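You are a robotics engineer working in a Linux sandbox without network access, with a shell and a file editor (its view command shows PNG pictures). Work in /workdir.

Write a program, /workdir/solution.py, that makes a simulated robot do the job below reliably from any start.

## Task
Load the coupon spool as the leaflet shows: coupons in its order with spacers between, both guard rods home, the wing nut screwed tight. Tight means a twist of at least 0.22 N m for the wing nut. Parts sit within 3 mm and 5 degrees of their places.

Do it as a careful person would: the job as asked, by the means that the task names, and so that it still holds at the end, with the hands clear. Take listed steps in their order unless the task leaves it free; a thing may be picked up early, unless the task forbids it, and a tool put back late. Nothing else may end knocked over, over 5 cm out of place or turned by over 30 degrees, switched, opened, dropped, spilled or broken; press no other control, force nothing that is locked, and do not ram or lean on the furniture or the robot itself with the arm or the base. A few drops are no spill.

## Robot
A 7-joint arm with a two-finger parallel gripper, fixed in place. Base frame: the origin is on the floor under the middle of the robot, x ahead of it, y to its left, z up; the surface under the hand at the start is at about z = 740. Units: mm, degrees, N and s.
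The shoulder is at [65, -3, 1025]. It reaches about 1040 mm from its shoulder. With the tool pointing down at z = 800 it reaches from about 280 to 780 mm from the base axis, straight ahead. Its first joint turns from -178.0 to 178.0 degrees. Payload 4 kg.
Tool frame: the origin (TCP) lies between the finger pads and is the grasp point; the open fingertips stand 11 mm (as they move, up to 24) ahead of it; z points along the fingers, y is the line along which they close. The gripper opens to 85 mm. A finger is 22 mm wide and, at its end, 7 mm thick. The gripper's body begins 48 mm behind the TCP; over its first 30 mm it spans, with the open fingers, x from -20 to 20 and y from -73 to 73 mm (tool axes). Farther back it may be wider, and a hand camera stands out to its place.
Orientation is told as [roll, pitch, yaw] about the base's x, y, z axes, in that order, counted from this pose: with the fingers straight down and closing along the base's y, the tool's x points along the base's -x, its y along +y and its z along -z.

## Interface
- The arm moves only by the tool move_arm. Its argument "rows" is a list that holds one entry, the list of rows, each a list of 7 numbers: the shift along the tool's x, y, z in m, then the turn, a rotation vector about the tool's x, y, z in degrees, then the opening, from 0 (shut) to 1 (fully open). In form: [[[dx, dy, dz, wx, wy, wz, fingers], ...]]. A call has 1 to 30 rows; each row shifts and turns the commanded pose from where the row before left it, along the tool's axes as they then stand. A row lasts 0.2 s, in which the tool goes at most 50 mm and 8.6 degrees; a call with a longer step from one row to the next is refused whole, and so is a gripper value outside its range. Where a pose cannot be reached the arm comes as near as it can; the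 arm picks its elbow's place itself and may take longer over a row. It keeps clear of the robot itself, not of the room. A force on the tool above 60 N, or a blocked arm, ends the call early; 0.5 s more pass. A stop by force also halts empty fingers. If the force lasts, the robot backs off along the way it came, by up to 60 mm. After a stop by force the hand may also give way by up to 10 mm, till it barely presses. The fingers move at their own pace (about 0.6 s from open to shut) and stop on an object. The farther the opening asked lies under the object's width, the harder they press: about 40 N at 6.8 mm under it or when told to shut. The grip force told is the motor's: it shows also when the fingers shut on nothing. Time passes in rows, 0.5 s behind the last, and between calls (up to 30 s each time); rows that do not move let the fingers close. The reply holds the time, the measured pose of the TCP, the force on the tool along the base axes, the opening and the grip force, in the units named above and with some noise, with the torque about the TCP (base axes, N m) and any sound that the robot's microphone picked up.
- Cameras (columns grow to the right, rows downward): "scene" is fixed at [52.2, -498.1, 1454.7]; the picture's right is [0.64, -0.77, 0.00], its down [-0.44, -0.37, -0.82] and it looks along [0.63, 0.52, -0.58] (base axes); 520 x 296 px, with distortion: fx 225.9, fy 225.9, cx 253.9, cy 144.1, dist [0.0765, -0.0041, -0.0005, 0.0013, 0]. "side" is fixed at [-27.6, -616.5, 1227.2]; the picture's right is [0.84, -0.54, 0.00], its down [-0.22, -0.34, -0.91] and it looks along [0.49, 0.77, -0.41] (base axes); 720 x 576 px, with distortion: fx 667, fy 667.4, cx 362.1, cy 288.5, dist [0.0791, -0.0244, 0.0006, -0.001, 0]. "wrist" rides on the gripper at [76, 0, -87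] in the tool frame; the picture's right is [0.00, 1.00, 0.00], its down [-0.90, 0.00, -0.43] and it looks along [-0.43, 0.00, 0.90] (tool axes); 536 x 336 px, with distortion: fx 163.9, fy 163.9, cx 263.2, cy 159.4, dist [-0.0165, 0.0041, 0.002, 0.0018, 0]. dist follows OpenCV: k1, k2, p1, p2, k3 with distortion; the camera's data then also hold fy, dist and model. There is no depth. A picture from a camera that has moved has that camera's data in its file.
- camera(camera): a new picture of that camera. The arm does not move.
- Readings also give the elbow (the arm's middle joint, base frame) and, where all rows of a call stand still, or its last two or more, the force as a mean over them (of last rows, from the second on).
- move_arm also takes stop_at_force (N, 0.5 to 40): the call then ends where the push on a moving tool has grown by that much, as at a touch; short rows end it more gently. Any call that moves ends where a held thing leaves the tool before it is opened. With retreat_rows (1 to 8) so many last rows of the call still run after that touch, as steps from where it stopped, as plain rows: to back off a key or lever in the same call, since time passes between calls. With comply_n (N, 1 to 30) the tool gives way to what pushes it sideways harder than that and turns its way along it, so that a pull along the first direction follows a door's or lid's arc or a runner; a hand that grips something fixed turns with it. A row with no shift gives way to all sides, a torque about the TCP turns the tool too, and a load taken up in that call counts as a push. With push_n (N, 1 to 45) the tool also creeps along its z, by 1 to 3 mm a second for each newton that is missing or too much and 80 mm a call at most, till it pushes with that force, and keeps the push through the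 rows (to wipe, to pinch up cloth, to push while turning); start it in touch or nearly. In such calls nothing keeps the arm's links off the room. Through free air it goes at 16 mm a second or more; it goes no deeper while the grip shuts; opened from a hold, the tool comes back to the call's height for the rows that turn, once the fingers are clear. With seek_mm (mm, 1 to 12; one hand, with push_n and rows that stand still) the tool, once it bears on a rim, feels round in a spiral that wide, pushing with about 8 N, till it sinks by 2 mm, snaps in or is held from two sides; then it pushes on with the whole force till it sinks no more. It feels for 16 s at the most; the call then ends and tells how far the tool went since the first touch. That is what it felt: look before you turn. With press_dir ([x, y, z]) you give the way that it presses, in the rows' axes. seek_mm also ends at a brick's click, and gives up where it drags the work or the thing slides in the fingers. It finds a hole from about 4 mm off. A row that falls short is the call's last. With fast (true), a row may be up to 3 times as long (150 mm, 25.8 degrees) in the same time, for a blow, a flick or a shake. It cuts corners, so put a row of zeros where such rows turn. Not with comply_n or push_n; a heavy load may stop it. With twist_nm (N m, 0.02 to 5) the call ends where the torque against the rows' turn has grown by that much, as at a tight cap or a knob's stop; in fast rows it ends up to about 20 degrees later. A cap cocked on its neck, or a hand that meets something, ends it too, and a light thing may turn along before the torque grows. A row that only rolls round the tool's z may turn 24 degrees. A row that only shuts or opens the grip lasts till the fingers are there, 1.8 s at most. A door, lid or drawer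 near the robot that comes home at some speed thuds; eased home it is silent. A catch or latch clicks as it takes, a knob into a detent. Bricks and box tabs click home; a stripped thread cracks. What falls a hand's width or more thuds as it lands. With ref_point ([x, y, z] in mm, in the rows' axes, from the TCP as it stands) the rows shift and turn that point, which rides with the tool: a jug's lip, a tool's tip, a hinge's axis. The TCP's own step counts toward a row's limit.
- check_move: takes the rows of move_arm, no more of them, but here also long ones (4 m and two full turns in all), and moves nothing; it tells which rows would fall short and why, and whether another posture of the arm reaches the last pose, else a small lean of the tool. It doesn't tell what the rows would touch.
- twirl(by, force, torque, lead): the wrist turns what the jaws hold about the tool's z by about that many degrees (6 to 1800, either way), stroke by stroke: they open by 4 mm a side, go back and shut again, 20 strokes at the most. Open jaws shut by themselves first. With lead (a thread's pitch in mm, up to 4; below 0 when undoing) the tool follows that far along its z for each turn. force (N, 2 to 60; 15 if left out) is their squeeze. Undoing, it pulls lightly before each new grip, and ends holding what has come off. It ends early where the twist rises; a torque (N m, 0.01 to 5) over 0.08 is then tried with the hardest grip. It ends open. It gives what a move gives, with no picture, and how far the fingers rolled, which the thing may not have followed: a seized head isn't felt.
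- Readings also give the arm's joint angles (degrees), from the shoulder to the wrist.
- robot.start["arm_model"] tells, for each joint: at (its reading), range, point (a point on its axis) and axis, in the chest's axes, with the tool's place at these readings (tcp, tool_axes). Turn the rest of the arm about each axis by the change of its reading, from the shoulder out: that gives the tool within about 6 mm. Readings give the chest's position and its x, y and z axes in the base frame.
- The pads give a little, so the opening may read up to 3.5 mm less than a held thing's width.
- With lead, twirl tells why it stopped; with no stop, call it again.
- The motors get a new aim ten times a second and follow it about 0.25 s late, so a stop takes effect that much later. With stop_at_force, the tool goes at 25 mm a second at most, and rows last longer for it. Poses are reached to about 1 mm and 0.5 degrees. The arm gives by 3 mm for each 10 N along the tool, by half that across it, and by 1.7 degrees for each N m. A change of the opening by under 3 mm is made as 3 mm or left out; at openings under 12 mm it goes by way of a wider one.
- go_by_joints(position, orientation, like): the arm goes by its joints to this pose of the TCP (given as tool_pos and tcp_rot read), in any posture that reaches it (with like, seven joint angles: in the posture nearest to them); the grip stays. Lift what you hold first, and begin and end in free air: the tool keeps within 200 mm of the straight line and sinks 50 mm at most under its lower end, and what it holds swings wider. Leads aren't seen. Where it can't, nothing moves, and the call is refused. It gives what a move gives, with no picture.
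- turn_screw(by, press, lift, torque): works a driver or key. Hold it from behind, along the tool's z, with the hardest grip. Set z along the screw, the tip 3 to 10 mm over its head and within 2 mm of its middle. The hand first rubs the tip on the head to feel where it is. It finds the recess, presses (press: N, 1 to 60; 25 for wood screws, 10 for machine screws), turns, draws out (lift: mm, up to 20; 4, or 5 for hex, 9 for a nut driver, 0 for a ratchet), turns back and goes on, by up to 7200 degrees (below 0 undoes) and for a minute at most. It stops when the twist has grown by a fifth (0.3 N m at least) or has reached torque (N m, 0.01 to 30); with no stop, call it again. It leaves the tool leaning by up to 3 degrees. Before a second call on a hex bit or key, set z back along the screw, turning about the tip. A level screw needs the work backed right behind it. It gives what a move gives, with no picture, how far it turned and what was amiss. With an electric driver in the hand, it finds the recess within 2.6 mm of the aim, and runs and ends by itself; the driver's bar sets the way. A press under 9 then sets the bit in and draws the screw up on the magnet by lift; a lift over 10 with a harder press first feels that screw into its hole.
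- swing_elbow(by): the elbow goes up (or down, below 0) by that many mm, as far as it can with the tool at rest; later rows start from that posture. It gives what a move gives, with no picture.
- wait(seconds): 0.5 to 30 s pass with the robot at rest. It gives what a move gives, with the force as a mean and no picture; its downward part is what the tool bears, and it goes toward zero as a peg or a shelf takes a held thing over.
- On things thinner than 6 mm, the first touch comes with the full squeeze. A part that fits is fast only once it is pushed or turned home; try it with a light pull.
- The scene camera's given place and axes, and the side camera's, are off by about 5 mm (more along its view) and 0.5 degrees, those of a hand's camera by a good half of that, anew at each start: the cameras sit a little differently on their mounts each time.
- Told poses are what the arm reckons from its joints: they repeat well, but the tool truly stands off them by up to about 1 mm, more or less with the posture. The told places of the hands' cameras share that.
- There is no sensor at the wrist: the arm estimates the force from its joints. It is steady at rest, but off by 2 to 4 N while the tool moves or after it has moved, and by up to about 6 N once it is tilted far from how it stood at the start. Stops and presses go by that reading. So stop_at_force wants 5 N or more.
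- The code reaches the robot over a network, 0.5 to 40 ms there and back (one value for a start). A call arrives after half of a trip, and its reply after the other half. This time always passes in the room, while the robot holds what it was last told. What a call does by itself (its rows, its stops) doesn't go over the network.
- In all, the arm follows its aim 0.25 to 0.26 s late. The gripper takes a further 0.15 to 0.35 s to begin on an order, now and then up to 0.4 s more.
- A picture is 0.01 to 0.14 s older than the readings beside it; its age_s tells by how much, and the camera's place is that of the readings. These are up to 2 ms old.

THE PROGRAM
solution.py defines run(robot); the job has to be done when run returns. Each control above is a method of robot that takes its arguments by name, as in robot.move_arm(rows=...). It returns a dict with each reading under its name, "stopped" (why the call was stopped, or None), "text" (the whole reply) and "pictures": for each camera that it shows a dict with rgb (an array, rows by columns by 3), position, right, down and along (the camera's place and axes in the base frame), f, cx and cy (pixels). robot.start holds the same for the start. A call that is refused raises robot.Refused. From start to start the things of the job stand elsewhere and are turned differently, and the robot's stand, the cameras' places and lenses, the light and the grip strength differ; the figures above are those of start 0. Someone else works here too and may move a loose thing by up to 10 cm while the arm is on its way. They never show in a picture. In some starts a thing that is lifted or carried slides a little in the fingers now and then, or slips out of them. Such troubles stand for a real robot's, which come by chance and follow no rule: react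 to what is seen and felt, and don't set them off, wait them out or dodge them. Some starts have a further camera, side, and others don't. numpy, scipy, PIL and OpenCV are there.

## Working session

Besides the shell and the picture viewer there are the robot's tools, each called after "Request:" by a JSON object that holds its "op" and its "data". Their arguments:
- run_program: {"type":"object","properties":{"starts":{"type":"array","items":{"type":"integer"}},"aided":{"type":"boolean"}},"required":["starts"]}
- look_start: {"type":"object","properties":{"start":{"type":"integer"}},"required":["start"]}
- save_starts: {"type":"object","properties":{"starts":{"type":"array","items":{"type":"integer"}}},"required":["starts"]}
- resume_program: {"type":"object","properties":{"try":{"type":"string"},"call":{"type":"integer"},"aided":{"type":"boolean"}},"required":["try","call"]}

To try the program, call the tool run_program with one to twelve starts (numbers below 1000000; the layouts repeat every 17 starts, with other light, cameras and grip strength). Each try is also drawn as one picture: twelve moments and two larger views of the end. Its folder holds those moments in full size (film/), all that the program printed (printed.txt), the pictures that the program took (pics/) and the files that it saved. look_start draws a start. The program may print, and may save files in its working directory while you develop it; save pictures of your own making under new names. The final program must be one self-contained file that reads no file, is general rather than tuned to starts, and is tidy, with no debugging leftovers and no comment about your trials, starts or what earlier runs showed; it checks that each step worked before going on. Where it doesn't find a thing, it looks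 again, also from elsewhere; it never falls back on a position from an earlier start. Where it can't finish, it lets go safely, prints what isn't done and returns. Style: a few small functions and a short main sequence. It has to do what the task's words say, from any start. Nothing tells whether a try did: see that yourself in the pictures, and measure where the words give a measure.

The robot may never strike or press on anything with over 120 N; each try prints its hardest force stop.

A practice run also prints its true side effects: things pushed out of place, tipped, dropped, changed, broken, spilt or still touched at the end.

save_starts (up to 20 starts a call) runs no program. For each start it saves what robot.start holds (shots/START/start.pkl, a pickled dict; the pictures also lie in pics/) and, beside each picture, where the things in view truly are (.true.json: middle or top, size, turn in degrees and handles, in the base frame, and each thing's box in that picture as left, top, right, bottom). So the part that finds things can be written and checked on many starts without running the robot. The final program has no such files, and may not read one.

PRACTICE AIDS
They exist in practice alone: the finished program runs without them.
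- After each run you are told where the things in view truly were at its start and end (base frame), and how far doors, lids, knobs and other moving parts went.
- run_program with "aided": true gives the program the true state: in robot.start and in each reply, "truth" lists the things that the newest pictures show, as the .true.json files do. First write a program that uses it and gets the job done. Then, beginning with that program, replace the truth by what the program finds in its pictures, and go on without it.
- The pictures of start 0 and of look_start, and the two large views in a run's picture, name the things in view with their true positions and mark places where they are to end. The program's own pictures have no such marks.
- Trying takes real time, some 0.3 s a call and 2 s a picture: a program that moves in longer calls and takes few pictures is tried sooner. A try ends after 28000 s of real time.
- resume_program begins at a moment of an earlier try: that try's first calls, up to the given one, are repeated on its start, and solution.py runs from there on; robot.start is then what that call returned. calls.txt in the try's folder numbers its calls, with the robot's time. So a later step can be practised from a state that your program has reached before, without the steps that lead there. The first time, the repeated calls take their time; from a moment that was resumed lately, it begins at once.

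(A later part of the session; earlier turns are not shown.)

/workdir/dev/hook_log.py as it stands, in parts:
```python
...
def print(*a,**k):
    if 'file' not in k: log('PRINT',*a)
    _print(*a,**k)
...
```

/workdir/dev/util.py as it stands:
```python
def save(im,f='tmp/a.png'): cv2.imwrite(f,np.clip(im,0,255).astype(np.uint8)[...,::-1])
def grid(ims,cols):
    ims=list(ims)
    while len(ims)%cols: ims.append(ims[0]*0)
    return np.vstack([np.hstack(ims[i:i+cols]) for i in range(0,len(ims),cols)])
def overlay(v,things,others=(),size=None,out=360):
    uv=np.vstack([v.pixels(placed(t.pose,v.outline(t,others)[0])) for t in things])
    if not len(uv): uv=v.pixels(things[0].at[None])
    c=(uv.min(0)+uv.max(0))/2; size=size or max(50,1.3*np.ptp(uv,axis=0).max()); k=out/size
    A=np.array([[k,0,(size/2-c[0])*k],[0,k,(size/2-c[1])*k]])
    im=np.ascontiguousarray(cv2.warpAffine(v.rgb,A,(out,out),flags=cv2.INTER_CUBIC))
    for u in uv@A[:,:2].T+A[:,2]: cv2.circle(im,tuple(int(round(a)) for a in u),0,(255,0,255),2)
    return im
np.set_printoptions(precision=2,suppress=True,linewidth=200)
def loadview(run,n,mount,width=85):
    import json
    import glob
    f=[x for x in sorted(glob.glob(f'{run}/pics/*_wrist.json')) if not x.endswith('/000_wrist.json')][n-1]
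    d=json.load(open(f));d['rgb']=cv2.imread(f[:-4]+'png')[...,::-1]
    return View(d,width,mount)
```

```bash
cd /workdir; cat src/f_steps.py
```

```text
# ---------------------------------------------------------------- looking round

def view_from(cell, tool):
    travel(cell, in_reach(tool))
    cell.arm.unwind()
    return cell.look()


def above(point, height, spin=0):
    return hand_pose((point[0], point[1], BENCH + height), bearing(point - SHOULDER) + spin)


def find_fixtures(cell, views, masks):
    """Finds base, board, holder and leaflet. The base's ends are alike, so it keeps the way it faced."""
    found = find_things(views, masks, FIXTURES)
    if not found or found[0].name != "base":
        raise Trouble("the spool base was not found")
    if cell.loose and found[0].pose[:3, 0] @ cell.base.pose[:3, 0] < 0:
        found[0].pose = found[0].pose @ pose(turn=180 * UP)
    cell.loose = found
    follow_base(cell)


def calibrate(cell, views, close):
    """Finds how the wrist camera really sits, from the survey and close views of the base."""
    marks = cell.named("base", "board") + find_things(views, colour_map(views, None), ["bar"], cell.things)
    others = marks + cell.named("leaflet")
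    fit(marks, views + close, others, spans=np.geomspace(14, 1.5, 20), calibrate=True)
    if min(quality(cell.base, [view], others) for view in close) < 0.42:
        raise Trouble("the pictures of the base do not agree")
    find_fixtures(cell, views, colour_map(views, None))


def survey(cell, attempt):
    """Looks over the whole bench, each time from somewhat elsewhere, and finds what is still loose."""
    shift, first = -(7 * attempt % 16), cell.clutter is None
    side = -1 if cell.loose and bearing(cell.base.at - SHOULDER) < -15 else 1
    cell.arm.opening = cell.arm.opening if cell.held else 85
    views = [view_from(cell, from_polar(out, side * (azimuth + shift), BENCH + 320, 0, 0, 20, 0))
             for out, azimuths in ((200, (95, 55, 15, -25)), (440, (-20, 5, 30, 55, 80))) for azimuth in azimuths]
    find_fixtures(cell, views, colour_map(views, cell.clutter))
    close = [view_from(cell, overhead(cell, above(cell.base.at, CLEAR + 15, spin + shift))) for spin in (110, 0, -110)]
    if first:
        calibrate(cell, views, close)
    masks = colour_map(views, cell.clutter)
    cell.loose += find_things(views + close, masks, STEPS[len(cell.fitted) + bool(cell.held):], cell.things)
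    cell.free = MAP_CELLS[::24, ::24][~grown(~(masks["bench"] | masks["any"]), 70)[::24, ::24]]
    if first:
        complete = len(cell.loose) == len(FIXTURES + STEPS)
        cell.clutter = grown(masks["any"] & ~footprints(cell.loose, 30), 8) & complete


def follow_base(cell):
    for thing, place in cell.fitted.items():
        thing.pose = cell.base.pose @ place


def shows(cell, thing, view):
    return view.outline(thing, cell.things)[2].sum() > 80


def remeasure(cell, thing, views, reach, guesses, swing=None):
    """Measures a thing near its pose, and from the guesses if that fits poorly. Returns the quality."""
    others, trial = [t for t in cell.things if t is not thing], Thing(thing.name, thing.pose)
    support = locate(thing, views, others, reach, swing=swing)
    better = support < 0.7 and guesses and locate(trial, views, others, reach + 2, guesses)
    if better and better > support + 0.08:
        thing.pose, support = trial.pose, better
    return support


def measure_part(cell, part, views, reach):
    """Measures a loose part in the last view. One that fell may rest otherwise than it seemed, or aslant."""
    others = [t for t in cell.things if t is not part]
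    if remeasure(cell, part, views[-1:], reach, resting_poses(part, others)) < enough(part.name):
        fit([part], views, others, np.array([8, 8, 8, 15, 15, 8]), (8, 6, 4, 3, 2, 1.5, 1.5))
        if quality(part, views[-1:], others) < 0.7:
            raise Trouble(f"the {part.name} is not where it was")


def check_surroundings(cell, view):
    """Makes sure that the tall things near the hand still stand where they stood."""
    for tall in cell.named("base", "holder"):
        if norm((tall.at - view.tool[:3, 3])[:2]) < 280 and shows(cell, tall, view):
            if locate(Thing(tall.name, tall.pose), [view], [t for t in cell.things if t is not tall], 5) < 0.4:
                raise Trouble(f"the {tall.name} is not where it was")


def measure_spool(cell, views, reach, swing=None):
    """Measures the base, and the top bar once it is on; a knock may have turned that round the post."""
    bars = [t for t in cell.fitted if t.name == "bar"]
    if (not bars or shows(cell, cell.base, views[-1])) and remeasure(cell, cell.base, views, reach, [], swing) < 0.42:
        raise Trouble("the base is not where it was")
    follow_base(cell)
    for bar in bars:
        if remeasure(cell, bar, views, 4, every_turn(cell.base.pose @ pose(cell.fitted[bar][2, 3] * UP), 3)) < 0.42:
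            raise Trouble("the top bar is not where it was")
        cell.fitted[bar] = inv(cell.base.pose) @ bar.pose


def measure_load(cell, view):
    """Measures where the held part is in the hand; it may have slid down or swung. False if it is not made out."""
    load, heading, best = view.load[0], heading_of(view.tool), 0
    search(load, [view], [], heading, y=around(1, 0.5), rx=around(4, 0.25) if load.name == "rod" else [0])
    start = load.pose
    for ranges in ({"x": around(1, 0.5), "ry": around(2, 0.5)}, {"z": around(8, 0.5) - 4, "ry": around(20, 0.5)}):
        load.pose = start
        search(load, [view], [], heading, y=around(0.5, 0.5), **ranges)
        fit([load], [view], [], np.array([0.8, 0.8, 1.5, 2, 2, 2]), (2, 1.5, 1.5, 1.5))
        support = quality(load, [view], [])
        if best < 0.7 and support > max(best + 0.08, 0.45):
            cell.held.pose, best = inv(view.tool) @ load.pose, support
    return best > 0


# ---------------------------------------------------------------- handling parts

def approach(cell, thing):
    """Brings the open hand to just over the thing, measuring it on the way down. Returns the grip."""
    def as_planned():
        return norm(numbers(inv(planned) @ thing.pose)[3:]) < 12

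    for _ in range(3):
        grip, planned = plan_grip(cell, thing), thing.pose
        cell.arm.opening = min(85, grip.hold.width + 40)
        views = [view_from(cell, overhead(cell, grip_pose(cell, thing, grip)))]
        measure_part(cell, thing, views, 7)
        check_surroundings(cell, views[0])
        if as_planned():
            cell.arm.opening = grip.hold.width + grip.spare
            cell.arm.slide(raised(grip_pose(cell, thing, grip), 32))
            measure_part(cell, thing, views + [cell.look()], 3)
        if as_planned():
            return grip
    raise Trouble(f"it is unclear how the {thing.name} lies")


def pick(cell, thing):
    arm, grip = cell.arm, approach(cell, thing)
    tool, width, shift = grip_pose(cell, thing, grip), grip.hold.width, sidestep(cell, thing)
    arm.slide(raised(tool, 28))
    if arm.feel(tool) > 2.5:
        raise Trouble(f"the fingers met something beside the {thing.name}")
    arm.set_opening(width - 8)
    if abs(arm.width - width) > 3.6:
        arm.set_opening(width + grip.spare)
        raise Trouble(f"the {thing.name} was not gripped squarely")
    cell.loose.remove(thing)
    cell.held, cell.grip, cell.origin = held_as(thing, arm.tool), grip, shift @ thing.pose
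    arm.move(line(arm.aim, shift @ arm.aim, 8) + line(shift @ arm.aim, raised(shift @ arm.aim, LIFT), 12))


def let_go(cell):
    cell.arm.set_opening(cell.grip.hold.width + 12)
    cell.held = None
    cell.arm.slide(raised(cell.arm.aim, 30), 15)


def set_down(cell, tool):
    """Lowers the held part to this pose of the tool, or till it touches, and lets go."""
    travel(cell, raised(tool, LIFT))
    cell.arm.feel(tool)
    let_go(cell)


def put_back(cell):
    set_down(cell, cell.origin @ inv(cell.held.pose))


def rearrange(cell):
    """Stands the held part up, or lays it so that it is easier to take. Returns it as it then rests."""
    tool, part = plan_set_down(cell), cell.held
    set_down(cell, tool)
    part.pose = tool @ part.pose
    if abs(part.pose[2, 2]) > 0.7:
        part.pose = pose((*part.middle[:2], BENCH), bearing(part.pose[:3, 0]) * UP)
    cell.loose.append(part)
    return part


def fetch(cell, name):
    """Picks up the part of this name that is nearest to the spool, so that it can go on."""
    parts = [t for t in cell.loose if t.name == name]
    if not parts:
        raise Trouble(f"the {name} was not found")
    part = min(parts, key=lambda t: norm(t.at - cell.base.at))
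    for _ in range(4):
        pick(cell, part)
        if goes_on(part, cell.held, cell.grip) and plan_place(cell, cell.held, cell.grip)[0] < np.inf:
            return
        part = rearrange(cell)
    raise Trouble(f"the {name} cannot be brought upright")


def beside(cell, tool):
    """A pose near this one at which the camera sees the held part against the bare bench."""
    tip = cell.held.pose @ pose(-SHAFT * UP * (cell.held.name == "rod"))

    def backdrop(pose_):
        eye, point = (pose_ @ CAMERA_ON_TOOL)[:3, 3], (pose_ @ tip)[:3, 3]
        spot = point + (point - eye) * (point[2] - BENCH) / max(eye[2] - point[2], 20)
        sight = np.linspace(point, spot, 8)[3:]
        return min(s.gap(placed(inv(t.pose), sight)) for t in cell.things for s in t.kind.solids)

    shifts = [pose(turn=way * UP)[:3, 0] * far for far in (50, 75) for way in ANY_WAY[::2]]
    return max((in_reach(pose(shift) @ tool) for shift in shifts), key=lambda p: min(backdrop(p), 25))


def line_up(cell, offset):
    """Brings the held part to just above its post or hole, measuring both. Returns its turn, or None."""
    arm, (_, turn) = cell.arm, plan_place(cell, cell.held, cell.grip)
    if turn is None:
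        return None
    first = view_from(cell, beside(cell, overhead(cell, place_pose(cell, cell.held, turn, -22))))
    measure_spool(cell, [first], 8)
    if not measure_load(cell, first):
        return None
    cell.held.pose = pose((*offset, 0)) @ cell.held.pose
    arm.move(line(arm.aim, place_pose(cell, cell.held, turn, -22)))
    arm.slide(place_pose(cell, cell.held, turn, -8), 10)
    measure_spool(cell, [first, cell.look()], 2)
    arm.slide(place_pose(cell, cell.held, turn, -5))
    return turn


def lower(cell, turn):
    """Lowers the held part as far as the hand can follow it. Backs out if it sticks."""
    arm, start, depth = cell.arm, cell.arm.aim, 10
    near, entry = [cell.base] + list(cell.fitted)[-3:], seat(cell, cell.held.name)[1]
    while depth + 2 <= entry and min(clearance(place_pose(cell, cell.held, turn, depth + 1), opening, near)
                                     for opening in (cell.grip.hold.width, cell.grip.hold.width + 12)) > 2:
        depth += 1
    if arm.feel(place_pose(cell, cell.held, turn, depth), 8) < 4:
        return True
    arm.slide(start, 12)
    return False


def confirm(cell, name):
    """Looks whether the part sits in its place, and if so counts it as fitted."""
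    cell.arm.opening = 85
    for spin in (0, 90):
        view = view_from(cell, above((cell.base.pose @ seat(cell, name)[0])[:3, 3], CLEAR + 15, spin))
        measure_spool(cell, [view], 5)
        covered = list(cell.fitted)[-1:] if name in (*LEAFLET_ORDER, "bar") else []
        least = max([0.5] + [locate(Thing(t.name, t.pose), [view], cell.things[:-1], 1.5) for t in covered])
        place = cell.base.pose @ seat(cell, name)[0]
        part, guesses = Thing(name, place), every_turn(place, 3) if name in ("bar", "nut") else []
        if locate(part, [view], cell.things, 1.5, guesses) > least and norm(part.at - place[:3, 3]) < 2.6:
            cell.fitted[part] = inv(cell.base.pose) @ part.pose
            return True
    return False


def straighten_rod(cell):
    """A rod that fell into the top bar may stand beside its hole in the base; two pinches set it upright."""
    proud = cell.base.pose @ seat(cell, "rod")[0] @ pose(12 * UP)
    if locate(Thing("rod", proud), [cell.look()], cell.things, 6) < 0.5:
        return False
    for ways in (ALONG, ACROSS):
        straddle(cell, Thing("rod", proud), ways)
        cell.arm.set_opening(13)
        cell.arm.set_opening(30)
    if not confirm(cell, "rod"):
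        raise Trouble("the rod does not drop into the base")
    return True


def fit_part(cell, name, again):
    """One step of the leaflet: fetches the part and puts it on, feeling round a little if it sticks."""
    if not cell.held:
        if again and (confirm(cell, name) or name == "rod" and straighten_rod(cell)):
            return
        if name in ("rod", "nut") and abs(bar_lead(cell)) > 4:
            turn_bar(cell, 0)
        fetch(cell, name)
    for offset in ((0, 0), (1.3, 0), (-1.3, 0), (0, 1.3), (0, -1.3)):
        turn = line_up(cell, offset)
        if turn is None:
            break
        if lower(cell, turn):
            let_go(cell)
            if not confirm(cell, name):
                raise Trouble(f"the {name} is not seen in its place")
            return
    put_back(cell)
    raise Trouble(f"the {name} would not go on")


# ---------------------------------------------------------------- the wing nut

def measure_nut(cell, nut):
    """Measures spool and nut. Returns the pose for gripping its hub, wound up for a stroke."""
    view = cell.look()
    measure_spool(cell, [view], 4, 20)
    if locate(nut, [view], cell.things, 1, every_turn(nut.pose, 6)) < 0.4:
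        raise Trouble("the nut is not seen on the post")
    nut.pose[:2, 3] = cell.base.at[:2]
    cell.fitted[nut] = inv(cell.base.pose) @ nut.pose
    tools = [grip_pose(cell, nut, Grip(nut.kind.holds[0], way)) for way in ACROSS]
    return min(tools, key=lambda tool: abs(to_polar(tool)[3] - 50))


def straddle(cell, thing, ways):
    """Lowers the open fingers round a part on the spool, closing in the easiest of these ways."""
    tools = [grip_pose(cell, thing, Grip(thing.kind.holds[0], way, lean)) for way in ways for lean in around(24, 8)]
    descend(cell, min(tools, key=lambda tool: strain(cell, tool, LIFT)))


def descend(cell, tool):
    cell.arm.opening = 54
    travel(cell, raised(tool, 30))
    if cell.arm.feel(tool) > 2.5:
        raise Trouble("the fingers met something on the spool")


def bar_lead(cell):
    return bearing(cell.fitted[cell.named("bar")[0]][:3, 0])


def turn_bar(cell, lead):
    """Pushes one end of the top bar round the post with one finger, till it stands at this angle to the base."""
    arm, bar, turn = cell.arm, cell.named("bar")[0], lead - bar_lead(cell)
    end = min((bar.pose @ pose(turn=way * UP) @ pose((ROD_HOLE, 0, 0)) for way in ALONG),
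              key=lambda frame: abs(norm((frame[:3, 3] - SHOULDER)[:2]) - 480))
    straddle(cell, Thing("bar", end), ACROSS)
    start, play = arm.aim, pose(end[:3, 1] * np.sign(turn) * (arm.width - bar.kind.size[1]) / 2)

    def swung(share):
        return bar.pose @ pose(turn=share * turn * UP) @ inv(bar.pose)

    arm.move(line(start, play @ start, 2) + sampled(lambda share: swung(share) @ play @ start, 2))
    arm.slide(swung(1) @ start, 5)
    cell.fitted[bar] = cell.fitted[bar] @ pose(turn=turn * UP)
    follow_base(cell)


def stroke(cell, nut, bar):
    """Turns the gripped nut as far as the wrist goes, or till the bar lags. True once it is tight.

    It is also tight when it takes the whole spool round with it, which needs more twist still.
    """
    arm, facing, lag = cell.arm, bearing(cell.base.pose[:3, 0]), min(bar_lead(cell) - 1, -1.3)
    for _ in range(int((to_polar(arm.aim)[3] + 110) / 15)):
        arm.follow(line(arm.aim, arm.aim @ pose(turn=15 * UP)))
        gap = (cell.fitted[nut] - cell.fitted[bar])[2, 3] - bar.kind.thick
        cell.fitted[nut] = cell.fitted[nut] @ pose(-min(gap, PITCH * 15 / 360) * UP, -15 * UP)
        if gap < 1.6 or arm.reading["wrist_torque"][2] > TIGHT / 2:
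            twist = arm.twist()
            if twist > TIGHT:
                return True
            measure_spool(cell, [cell.look()], 4, 20)
            if wrap(facing - bearing(cell.base.pose[:3, 0])) > (3 if twist > TIGHT / 2 else 8):
                return True
            if bar_lead(cell) < lag:
                break
    return False


def tighten(cell, name, again):
    """Screws the nut down by its hub, half a turn at a time, and with feeling once it nears the bar."""
    arm, nut, bar = cell.arm, cell.named(name)[0], cell.named("bar")[0]
    travel(cell, above(cell.base.at, CLEAR + 15))
    descend(cell, measure_nut(cell, nut))
    for _ in range(30):
        tool = measure_nut(cell, nut)
        if not -1 < bar_lead(cell) < BAR_LEAD + 2:
            turn_bar(cell, BAR_LEAD)
            descend(cell, tool)
            tool = measure_nut(cell, nut)
        arm.move(arm.arc(arm.aim, tool))
        arm.set_opening(10)
        tight = arm.width < 24 and stroke(cell, nut, bar)
        arm.set_opening(54)
        if tight:
            return
    raise Trouble("the nut does not come tight")


# ---------------------------------------------------------------- the job

def persist(cell, step, name):
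    """Does a step; after any trouble it looks over the bench and tries again."""
    for attempt in range(8):
        try:
            if attempt or cell.clutter is None:
                survey(cell, attempt)
            return step(cell, name, attempt > 0)
        except (Trouble, cell.arm.robot.Refused) as trouble:
            print(f"Trouble with the {name}: {trouble}")
            cell.failed.append(cell.arm.aim)
            if cell.held and cell.arm.width < cell.grip.hold.width - 4:
                cell.held = None
            if not cell.held and cell.arm.width < 30:
                cell.arm.set_opening(30)
    raise Trouble(f"the {name} could not be done")


def withdraw(cell):
    """Puts back what the hand may still hold, and takes the hand clear."""
    try:
        if cell.held:
            put_back(cell)
        cell.arm.slide(overhead(cell, cell.arm.aim, 60))
    except (Trouble, cell.arm.robot.Refused) as trouble:
        print(f"The hand could not withdraw: {trouble}")


def run(robot):
    cell = Cell(robot)
    try:
        for name in STEPS:
            persist(cell, fit_part, name)
        persist(cell, tighten, "nut")
        print("The spool is loaded and its nut is tight.")
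    except Trouble as trouble:
        print(f"Not done: {', '.join(STEPS[len(cell.fitted):] + ['tightening'])}; {trouble}.")
    withdraw(cell)
```

```bash
cd /workdir; for d in runs/036_*; do echo $d $(wc -l < $d/calls.txt) $(tail -1 $d/calls.txt) $(stat -c %y $d/log.txt | cut -c12-19) $(stat -c %y $d/calls.txt | cut -c12-19) $(stat -c %y $d/solution.py | cut -c12-19) $(ls $d/pics | wc -l) $(du -sm $d | cut -f1); done; echo; for d in runs/0[23]*; do echo $(wc -l < $d/calls.txt) $d; done | sort -n | tail -8; free -m; df -h /workdir; cat dev/hook_log.py; ls -la --time-style=full-iso runs/036_start98 runs/036_start98/pics | tail -12
```

```text
runs/036_start100 627 627 877.1 s camera 13:42:24 00:00:00 13:06:43 296 94
runs/036_start101 614 614 849.2 s camera 13:41:28 00:00:00 13:06:27 294 91
runs/036_start85 658 658 937.4 s camera 13:42:38 00:00:00 13:06:45 324 92
runs/036_start88 614 614 823.4 s camera 13:41:07 00:00:00 13:07:01 292 84
runs/036_start89 614 614 835.4 s camera 13:41:48 00:00:00 13:07:04 292 76
runs/036_start90 622 622 842.9 s camera 13:41:38 00:00:00 13:07:06 296 85
runs/036_start91 614 614 854.1 s camera 13:41:58 00:00:00 13:06:25 292 78
runs/036_start92 637 637 875.9 s camera 13:43:31 00:00:00 13:07:00 306 83
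runs/036_start93 628 628 884.9 s camera 13:41:38 00:00:00 13:06:46 296 75
runs/036_start97 658 658 917.7 s camera 13:42:13 00:00:00 13:06:30 328 108
runs/036_start98 586 586 796.5 s camera 13:36:23 00:00:00 13:06:25 274 38
runs/036_start99 627 627 879.8 s camera 13:43:51 00:00:00 13:06:42 296 73

734 runs/033_start83
750 runs/030_start62
754 runs/031_start68
801 runs/033_start79
810 runs/024_start43
852 runs/028_start54
902 runs/032_start67
1027 runs/022_start3
               total        used        free      shared  buff/cache   available
Mem:            3984         368        3564          13         287        3615
Swap:              0           0           0
Filesystem      Size  Used Avail Use% Mounted on
/dev/vda        252G  6.4G   75G   8% /
import pickle,time,os,traceback
exec(open('/workdir/dev/util.py').read())
_TILES=[];_N=[0];_CALLS=[0];_LOG=open('log.txt','w');_QUIET=[0];_PICS=[];_TRUTH=[None];_CELL=[None]
def log(*a): print(f'[{_CALLS[0]}]',*a,file=_LOG,flush=True)
_print=print
def print(*a,**k):
    if 'file' not in k: log('PRINT',*a)
    _print(*a,**k)
def _err(thing):
    if not _TRUTH[0]: return ''
    c=[t for t in _TRUTH[0] if (t['name'].split()[0] if t['name'].endswith('coupon') else t['name'].split()[-1])==thing.name]
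    if not c: return 'no truth'
    pts=np.vstack([s.points for s in thing.kind.solids]); mid=placed(thing.pose,(pts.min(0)+pts.max(0))/2)
    t=min(c,key=lambda t:norm(np.array(t['centre'])-mid))
    return f"err {mid-t['centre']} true tilt {t['tilt']} yaw {t['yaw']}"
_quality=quality
def quality(thing,views,others):
    q=_quality(thing,views,others)
    if not _QUIET[0]:
        im=overlay(views[-1],[thing],others,out=240); cv2.putText(im,f'{_CALLS[0]} {thing.name} {q:.2f}',(3,14),0,.45,(255,255,0),1); _TILES.append(im)
        log(f'  q {thing.name} {q:.2f} at',thing.at,'tilt %.1f yaw %.1f'%(np.degrees(np.arccos(thing.pose[2,2].clip(-1,1))),bearing(thing.pose[:3,0])),_err(thing),'HELD' if thing in views[-1].load else '')
    return q
_find_things=find_things
def find_things(views,masks,names,known=()):
    _QUIET[0]+=1
    try: F=_find_things(views,masks,names,known)
    finally: _QUIET[0]-=1
    log('found',' '.join(f'{t.name}{t.at.round().astype(int).tolist()}{"" if t.upright else "L"}' for t in F),'MISSING' if len(F)<len(names) else '')
    return F
def _traced(name):
    f=globals()[name]
    def g(cell,*a):
        _CELL[0]=cell
        if name in('fit_part','tighten'): save_state(cell,f'{_CALLS[0]}')
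        log('>',name,*[getattr(x,'name',x) for x in a if not isinstance(x,(list,np.ndarray,View))])
        r=f(cell,*a)
        if r is not None and not isinstance(r,np.ndarray): log('<',name,(r.hold.width,r.hold.frame[:3,3],*r[1:]) if isinstance(r,Grip) else r)
        return r
    globals()[name]=g
for _n in 'straighten_rod nudge survey pick rearrange turn_bar put_back line_up lower confirm fit_part tighten stroke plan_grip let_go'.split():
    if _n in globals(): _traced(_n)
class Counted:
    def __init__(s,r): s._r=r; s.start=r.start
    def __getattr__(s,k):
        f=getattr(s._r,k)
        if k=='Refused': return f
        def g(**a):
            r=f(**a); _CALLS[0]+=1
            if k=='camera':
                _TRUTH[0]=r.get('truth'); c=_CELL[0]
                p=r['pictures']['wrist']
                _PICS.append(dict(call=_CALLS[0],pic={**p,'rgb':cv2.imencode('.png',p['rgb'])[1]},width=c and c.arm.width,truth=_TRUTH[0],held=c and c.held and (c.held.name,c.held.pose.copy()),things=c and [(t.name,t.pose.copy()) for t in c.things],mount=c and c.mount.copy()))
            elif k=='wait': log('    wait T',r['wrist_torque'],'F',r['wrist_force'])
            elif k!='check_move':
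                if k=='swing_elbow' and 0: return r
                log('    mv',len(a['rows'][0]) if 'rows' in a else k,{x:y for x,y in a.items() if x!='rows'} or '',r['tool_pos'],r['tcp_rot'],'F',r['wrist_force'],'T',r['wrist_torque'][2],'w',r['width'],r['grip_force'],'j',np.round(r['joint angles']).astype(int).tolist(),'t',r['time'],('STOP '+r['stopped']) if r['stopped'] else '')
                if 'sound' in r['text'] or 'hear' in r['text']: log('  TEXT',[l for l in r['text'].split('\n') if 'sound' in l or 'hear' in l])
            return r
        return g
def save_state(cell,tag):
    a=cell.arm; T=lambda t:(t.name,t.pose)
    pickle.dump(dict(mount=cell.mount,aim=a.aim,opening=a.opening,calls=_CALLS[0],loose=[T(t) for t in cell.loose],fitted=[(t.name,p) for t,p in cell.fitted.items()],held=cell.held and T(cell.held),grip=cell.held and ([h is cell.grip.hold for h in cell.held.kind.holds].index(True),*cell.grip[1:]),origin=cell.origin,free=cell.free,clutter=None if cell.clutter is None else np.packbits(cell.clutter),reading={k:v for k,v in a.reading.items() if k not in('pictures','truth')}),open(f'state_{tag}.pkl','wb'))
def load_state(robot,f):
    d=pickle.load(open(f,'rb')); robot.start={**d['reading'],**robot.start}; cell=Cell(robot); a=cell.arm
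    cell.mount[:]=d['mount'];a.aim=d['aim'];a.opening=d['opening'];_CALLS[0]=d['calls']
    cell.loose=[Thing(n,p) for n,p in d['loose']];cell.fitted={Thing(n,p):p for n,p in d['fitted']};follow_base(cell)
    cell.held=d['held'] and Thing(*d['held']); cell.grip=d['grip'] and Grip(cell.held.kind.holds[d['grip'][0]],*d['grip'][1:]); cell.origin=d['origin']; cell.free=d.get('free',[])
    cell.clutter=None if d['clutter'] is None else np.unpackbits(d['clutter'])[:MAP_CELLS[...,0].size].reshape(MAP_CELLS.shape[:2])>0
    return cell
def verdict(robot):
    T=robot.camera(camera='wrist').get('truth')
    if not T: return
    B=[t for t in T if t['name']=='spool base']
    if not B: return log('VERDICT no base')
    b=B[0]; F=inv(pose((*b['centre'][:2],0),b['yaw']*UP)); on=[]
    for t in T:
        p=placed(F,t['centre'])
        if t is not b and norm(p[:2])<75 and p[2]>760: on.append((p[2],t['name'].split()[0][:3] if 'coupon' in t['name'] else t['name'].split()[-1][:3],p,t))
    out=[]
    for z,n,p,t in sorted(on,key=lambda o:(o[1]=='rod',o[0])):
        off=norm(p[:2]-(np.sign(p[0])*60*(n=='rod'),0))
        out.append(f'{n}{z:.0f}'+(f'/{off:.1f}' if off>1.7 or n=='rod' else '')+(f't{t["tilt"]}' if t['tilt']>1 else '')+(f'y{wrap(t["yaw"]-b["yaw"],180):.0f}' if n=='bar' else ''))
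    log('VERDICT',' '.join(out),'base',b['centre'],b['yaw'])
_run=run
def run(robot):
    try: robot=Counted(robot); _run(robot); verdict(robot)
    except Exception: log(traceback.format_exc()); raise
    finally:
        for i in range(0,len(_TILES),40): cv2.imwrite(f'tiles{i//40}.jpg',np.clip(grid(_TILES[i:i+40],8),0,255).astype(np.uint8)[...,::-1])
        pickle.dump(_PICS,open('pics.pkl','wb'))
-rw-r--r-- 1 agent agent    274 1970-01-01 00:00:00.000000000 +0000 617_wrist.json
-rw-r--r-- 1 agent agent 229930 1970-01-01 00:00:00.000000000 +0000 617_wrist.png
-rw-r--r-- 1 agent agent    274 1970-01-01 00:00:00.000000000 +0000 622_wrist.json
-rw-r--r-- 1 agent agent 238471 1970-01-01 00:00:00.000000000 +0000 622_wrist.png
-rw-r--r-- 1 agent agent    275 1970-01-01 00:00:00.000000000 +0000 625_wrist.json
-rw-r--r-- 1 agent agent 236960 1970-01-01 00:00:00.000000000 +0000 625_wrist.png
-rw-r--r-- 1 agent agent    276 1970-01-01 00:00:00.000000000 +0000 628_wrist.json
-rw-r--r-- 1 agent agent 237457 1970-01-01 00:00:00.000000000 +0000 628_wrist.png
-rw-r--r-- 1 agent agent    276 1970-01-01 00:00:00.000000000 +0000 631_wrist.json
-rw-r--r-- 1 agent agent 240275 1970-01-01 00:00:00.000000000 +0000 631_wrist.png
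-rw-r--r-- 1 agent agent    274 1970-01-01 00:00:00.000000000 +0000 634_wrist.json
-rw-r--r-- 1 agent agent 242739 1970-01-01 00:00:00.000000000 +0000 634_wrist.png
```

```bash
cd /workdir; for d in runs/036_* runs/033_*; do echo $d $(sed -n 2p $d/log.txt | cut -c1-200); done; grep -l "near the robot" runs/0[23]*/log.txt; python3 - <<'E'
import pickle,glob
for f in sorted(glob.glob('shots/*/start.pkl'),key=lambda f:int(f.split('/')[1])):
    s=pickle.load(open(f,'rb')); print(f.split('/')[1],s['tool_pos'],s['tcp_rot'],s['joint angles'],s.get('elbow'))
E
```

```text
runs/036_start100 [1] mv 15 [33.2, 305.2, 1059.7] [0.0, 19.9, -85.1] F [-1.3, 3.0, 0.3] T -0.07 w 85.2 0.0 j [78, -14, -12, 119, -5, 55, 7] t 3.6
runs/036_start101 [1] mv 15 [33.4, 304.7, 1059.7] [0.0, 19.9, -85.1] F [0.0, 0.8, -0.1] T -0.12 w 85.3 0.2 j [67, -15, -20, 119, -9, 56, 12] t 3.6
runs/036_start85 [1] mv 16 [32.9, 305.0, 1060.1] [-0.1, 20.2, -84.7] F [1.6, -0.6, -1.0] T 0.06 w 85.1 0.0 j [68, -15, -19, 119, -9, 55, 12] t 3.8
runs/036_start88 [1] mv 15 [33.4, 304.5, 1060.0] [-0.2, 19.9, -85.1] F [1.1, -0.5, -0.3] T -0.04 w 85.2 0.1 j [57, -16, -26, 119, -13, 57, 17] t 4.5
runs/036_start89 [1] mv 23 [33.4, 304.5, 1060.5] [0.1, 19.8, -84.8] F [1.0, -0.6, 1.3] T -0.01 w 85.1 0.0 j [30, -22, -42, 118, -25, 62, 32] t 5.2
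runs/036_start90 [1] mv 21 [33.6, 305.3, 1059.7] [-0.1, 19.8, -85.1] F [-0.5, 1.2, 0.8] T 0.08 w 85.3 0.0 j [21, -25, -45, 118, -30, 64, 39] t 7.0
runs/036_start91 [1] mv 22 [32.7, 305.1, 1060.2] [0.1, 20.2, -85.0] F [-0.2, 0.4, 0.6] T -0.13 w 85.3 0.0 j [16, -28, -46, 118, -33, 67, 43] t 5.0
runs/036_start92 [1] mv 15 [33.3, 304.6, 1060.0] [-0.1, 20.0, -84.8] F [1.0, -1.6, -1.0] T 0.21 w 85.1 0.1 j [66, -15, -20, 119, -10, 56, 13] t 4.8
runs/036_start93 [1] mv 15 [33.3, 304.9, 1059.8] [-0.1, 20.3, -85.0] F [0.5, -0.7, 0.6] T 0.17 w 85.1 0.1 j [80, -14, -11, 119, -5, 55, 7] t 3.5
runs/036_start97 [1] mv 15 [33.4, 404.9, 1078.7] [0.0, 0.8, -4.6] F [2.3, 0.7, 1.5] T 0.04 w 85.1 0.0 j [87, 13, -7, 85, 1, 81, 81] t 1.6 STOP stopped in row 3: the arm was blocked (arm near the robot's body); th
runs/036_start98 [1] mv 17 [33.6, 304.6, 1059.7] [0.1, 20.2, -85.1] F [0.8, -0.1, 1.2] T 0.03 w 85.3 0.0 j [65, -15, -21, 119, -10, 56, 13] t 4.0
runs/036_start99 [1] mv 15 [33.2, 304.4, 1060.7] [-0.1, 20.0, -84.9] F [-0.9, -1.8, 1.5] T -0.13 w 85.2 0.1 j [88, -14, -5, 119, -3, 55, 4] t 3.6
runs/033_start69 [1] mv 17 [33.3, 305.2, 1059.8] [0.0, 20.2, -84.9] F [-0.1, 0.9, 0.0] T -0.01 w 85.2 0.1 j [63, -15, -23, 119, -11, 56, 14] t 4.0
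runs/033_start70 [1] mv 30 [177.7, 299.3, 1056.4] [0.1, 16.7, -132.3] F [0.5, 0.0, 0.1] T 0.04 w 85.1 0.0 j [73, -8, -2, 114, 9, 59, -31] t 6.6
runs/033_start76 [1] mv 19 [33.1, 304.7, 1060.1] [0.0, 20.0, -84.9] F [0.6, -0.2, 0.6] T -0.05 w 85.3 0.0 j [25, -23, -43, 118, -28, 63, 36] t 4.4
runs/033_start77 [1] mv 20 [33.3, 304.4, 1060.1] [0.0, 20.2, -85.1] F [-0.3, -0.4, -0.7] T 0.23 w 85.3 0.0 j [65, -15, -21, 119, -10, 56, 13] t 4.6
runs/033_start78 [1] mv 16 [32.9, 304.7, 1059.6] [0.3, 20.2, -84.9] F [2.9, -0.9, -1.1] T -0.01 w 85.3 0.0 j [76, -15, -14, 119, -6, 55, 8] t 3.8
runs/033_start79 [1] mv 15 [33.8, 304.4, 1060.5] [-0.2, 19.9, -84.8] F [-1.1, -0.9, 0.1] T -0.11 w 85.1 0.0 j [81, -14, -10, 119, -5, 55, 7] t 3.6
runs/033_start82 [1] mv 15 [33.2, 305.0, 1060.0] [0.1, 19.8, -84.9] F [0.3, 0.9, -1.9] T 0.03 w 85.1 0.1 j [82, -14, -9, 119, -4, 55, 5] t 3.6
runs/033_start83 [1] mv 15 [33.2, 305.3, 1059.9] [0.1, 20.0, -85.0] F [0.0, -0.9, -1.0] T 0.06 w 85.0 0.1 j [74, -14, -15, 119, -7, 55, 8] t 3.6
runs/036_start97/log.txt
0 [282.4, 362.5, 1082.4] [0.1, 0.1, 0.0] [59.0, 15.5, 1.1, 81.5, -0.4, 83.0, 122.1] [123.0, 93.8, 1430.0]
1 [280.8, 364.0, 997.8] [0.0, 0.0, 0.0] [57.7, 18.6, -1.2, 93.2, 0.4, 68.3, 121.0] [136.1, 110.0, 1424.0]
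2 [453.0, -79.5, 1054.8] [0.1, -0.1, -0.1] [8.9, 13.3, 26.5, 90.7, -6.1, 77.4, -161.8] [159.1, 10.1, 1433.9]
3 [424.0, 148.0, 1001.7] [0.0, -0.1, -0.1] [-13.5, 20.5, -48.2, 97.5, 16.3, 69.2, 141.3] [196.9, -41.1, 1421.2]
4 [219.5, 404.5, 1075.9] [0.0, 0.0, 0.1] [67.3, 17.1, -1.4, 80.5, 0.4, 82.4, 111.4] [113.0, 112.4, 1427.1]
5 [28.0, 375.2, 1089.9] [-0.1, 0.1, -0.1] [94.1, 8.9, -0.7, 88.6, 0.0, 82.5, 85.2] [60.9, 66.0, 1440.0]
6 [478.9, 127.8, 1007.1] [0.0, -0.1, 0.0] [-16.4, 27.7, -50.8, 88.6, 22.0, 74.1, 142.7] [241.0, -61.0, 1400.0]
7 [200.2, 413.7, 1080.5] [0.0, 0.0, 0.0] [70.9, 17.3, -0.3, 79.4, 0.1, 83.4, 108.8] [106.1, 116.0, 1427.1]
8 [452.0, 164.5, 1031.6] [0.0, -0.1, 0.0] [-9.8, 23.4, -47.4, 87.8, 17.6, 76.4, 140.6] [219.1, -35.0, 1413.0]
9 [459.9, -8.7, 1035.9] [0.0, 0.0, 0.0] [-45.8, 25.9, -66.0, 91.4, 24.1, 78.4, 157.0] [177.9, -135.0, 1406.0]
10 [363.4, 281.8, 1085.2] [0.0, 0.0, 0.0] [37.3, 14.3, -7.2, 82.7, 1.8, 83.1, 135.5] [146.0, 58.0, 1433.0]
11 [182.0, 422.0, 1050.5] [-0.1, 0.0, 0.1] [73.7, 18.3, 0.0, 83.5, 0.0, 78.3, 106.4] [101.8, 124.9, 1423.9]
12 [429.3, 277.2, 1010.6] [0.0, 0.0, 0.0] [25.0, 23.8, -17.6, 84.2, 7.3, 73.1, 136.7] [214.0, 66.0, 1411.1]
13 [395.5, 176.7, 1051.0] [0.0, 0.0, 0.0] [-0.8, 13.2, -35.5, 93.3, 7.8, 76.0, 144.0] [152.0, -8.0, 1435.0]
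14 [39.8, 374.1, 1079.7] [0.0, 0.0, 0.0] [92.5, 8.8, -0.4, 90.6, 0.1, 80.6, 87.0] [63.0, 65.2, 1440.9]
15 [543.5, -9.6, 1014.5] [-0.1, -0.1, 0.0] [-31.5, 34.9, -53.9, 78.4, 28.0, 80.5, 158.1] [257.0, -131.0, 1373.0]
16 [270.7, 371.6, 1098.8] [0.0, 0.0, 0.0] [60.8, 15.6, 0.7, 78.3, -0.2, 86.0, 119.9] [120.0, 96.0, 1430.1]
```

View /workdir/runs/036_start97/film.png

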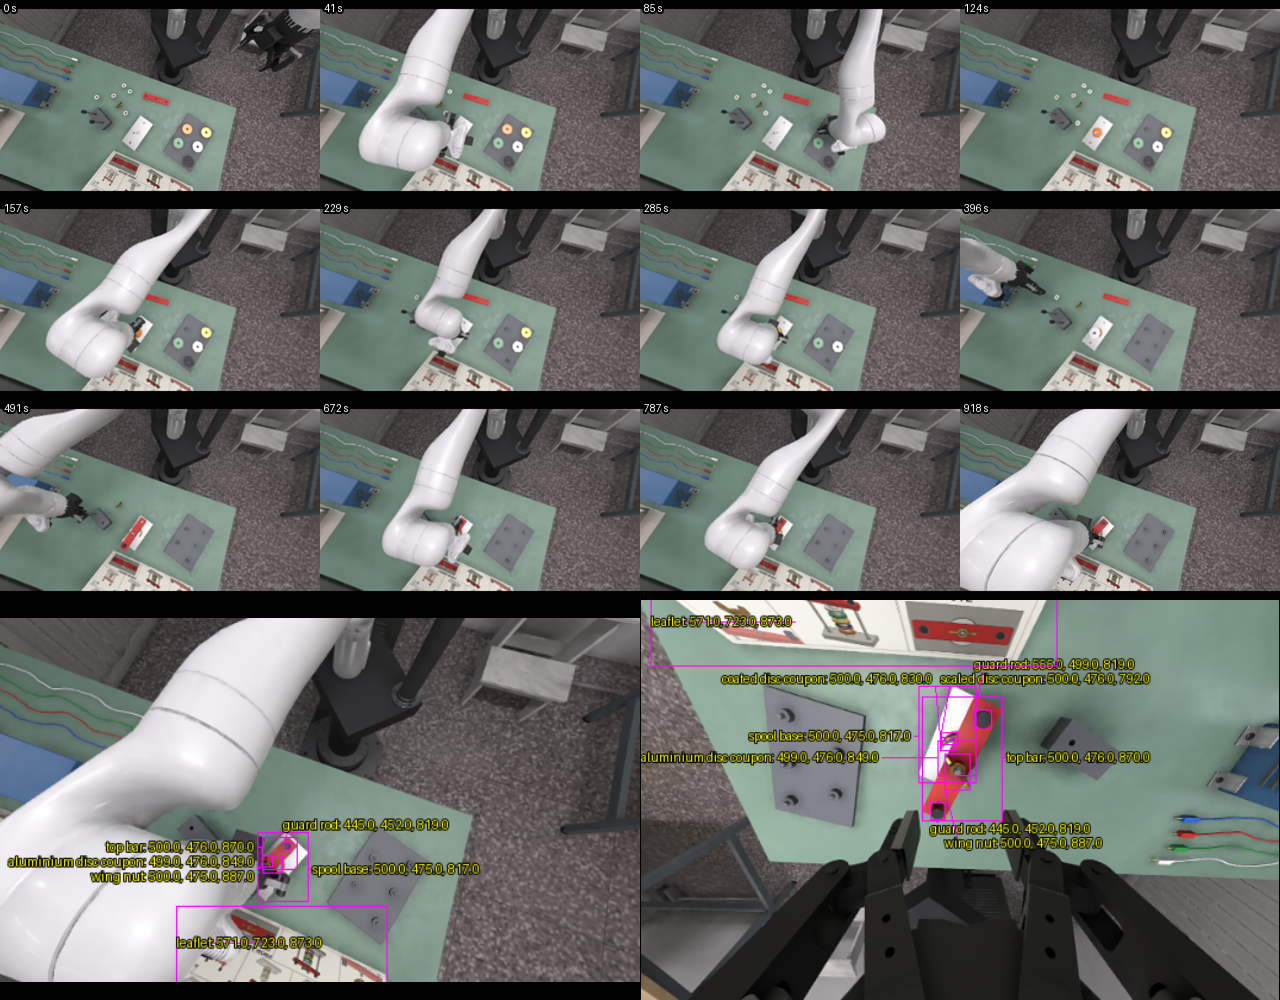

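```bash
cd /workdir; ls runs/036_start97/film runs/036_start97/pics | head -22; cat runs/036_start97/pics/000_*.json; python3 - <<'E'
import cv2,glob,numpy as np
ims=[cv2.imread(f) for f in sorted(glob.glob('runs/036_start97/pics/000_*.png'))]
ims=[cv2.resize(i,(640,400)) for i in ims]
cv2.imwrite('tmp/a.png',np.hstack(ims))
E
```

```text
runs/036_start97/film:
00_0s.png
01_41s.png
02_85s.png
03_124s.png
04_157s.png
05_229s.png
06_285s.png
07_396s.png
08_491s.png
09_672s.png
10_787s.png
11_918s.png

runs/036_start97/pics:
000_scene.json
000_scene.png
000_side.json
000_side.png
000_wrist.json
000_wrist.png
005_wrist.json
{"position": [399.7, 499.2, 1453.3], "right": [-0.9122, 0.4098, 0.0], "down": [0.3983, 0.8865, -0.2355], "along": [-0.0965, -0.2148, -0.9719], "f": 209.3, "cx": 253.9, "cy": 144.1, "fy": 209.3, "dist": [0.0765, -0.0041, -0.0005, 0.0013, 0], "model": "radial", "age_s": 0.106}{"position": [-426.1, 426.8, 1077.7], "right": [-0.0205, -0.9998, 0.0], "down": [-0.2367, 0.0048, -0.9716], "along": [0.9714, -0.0199, -0.2368], "f": 639.4, "cx": 362.1, "cy": 288.5, "fy": 639.7, "dist": [0.0791, -0.0244, 0.0006, -0.001, 0], "model": "radial", "age_s": 0.101}{"position": [-36.8, 416.3, 1166.8], "right": [0.0, 1.0, -0.0004], "down": [0.9029, 0.0001, 0.4299], "along": [0.4299, -0.0003, -0.9029], "f": 163.9, "cx": 263.2, "cy": 159.4, "fy": 163.9, "dist": [-0.0165, 0.0041, 0.002, 0.0018, 0], "model": "radial", "age_s": 0.123}
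```

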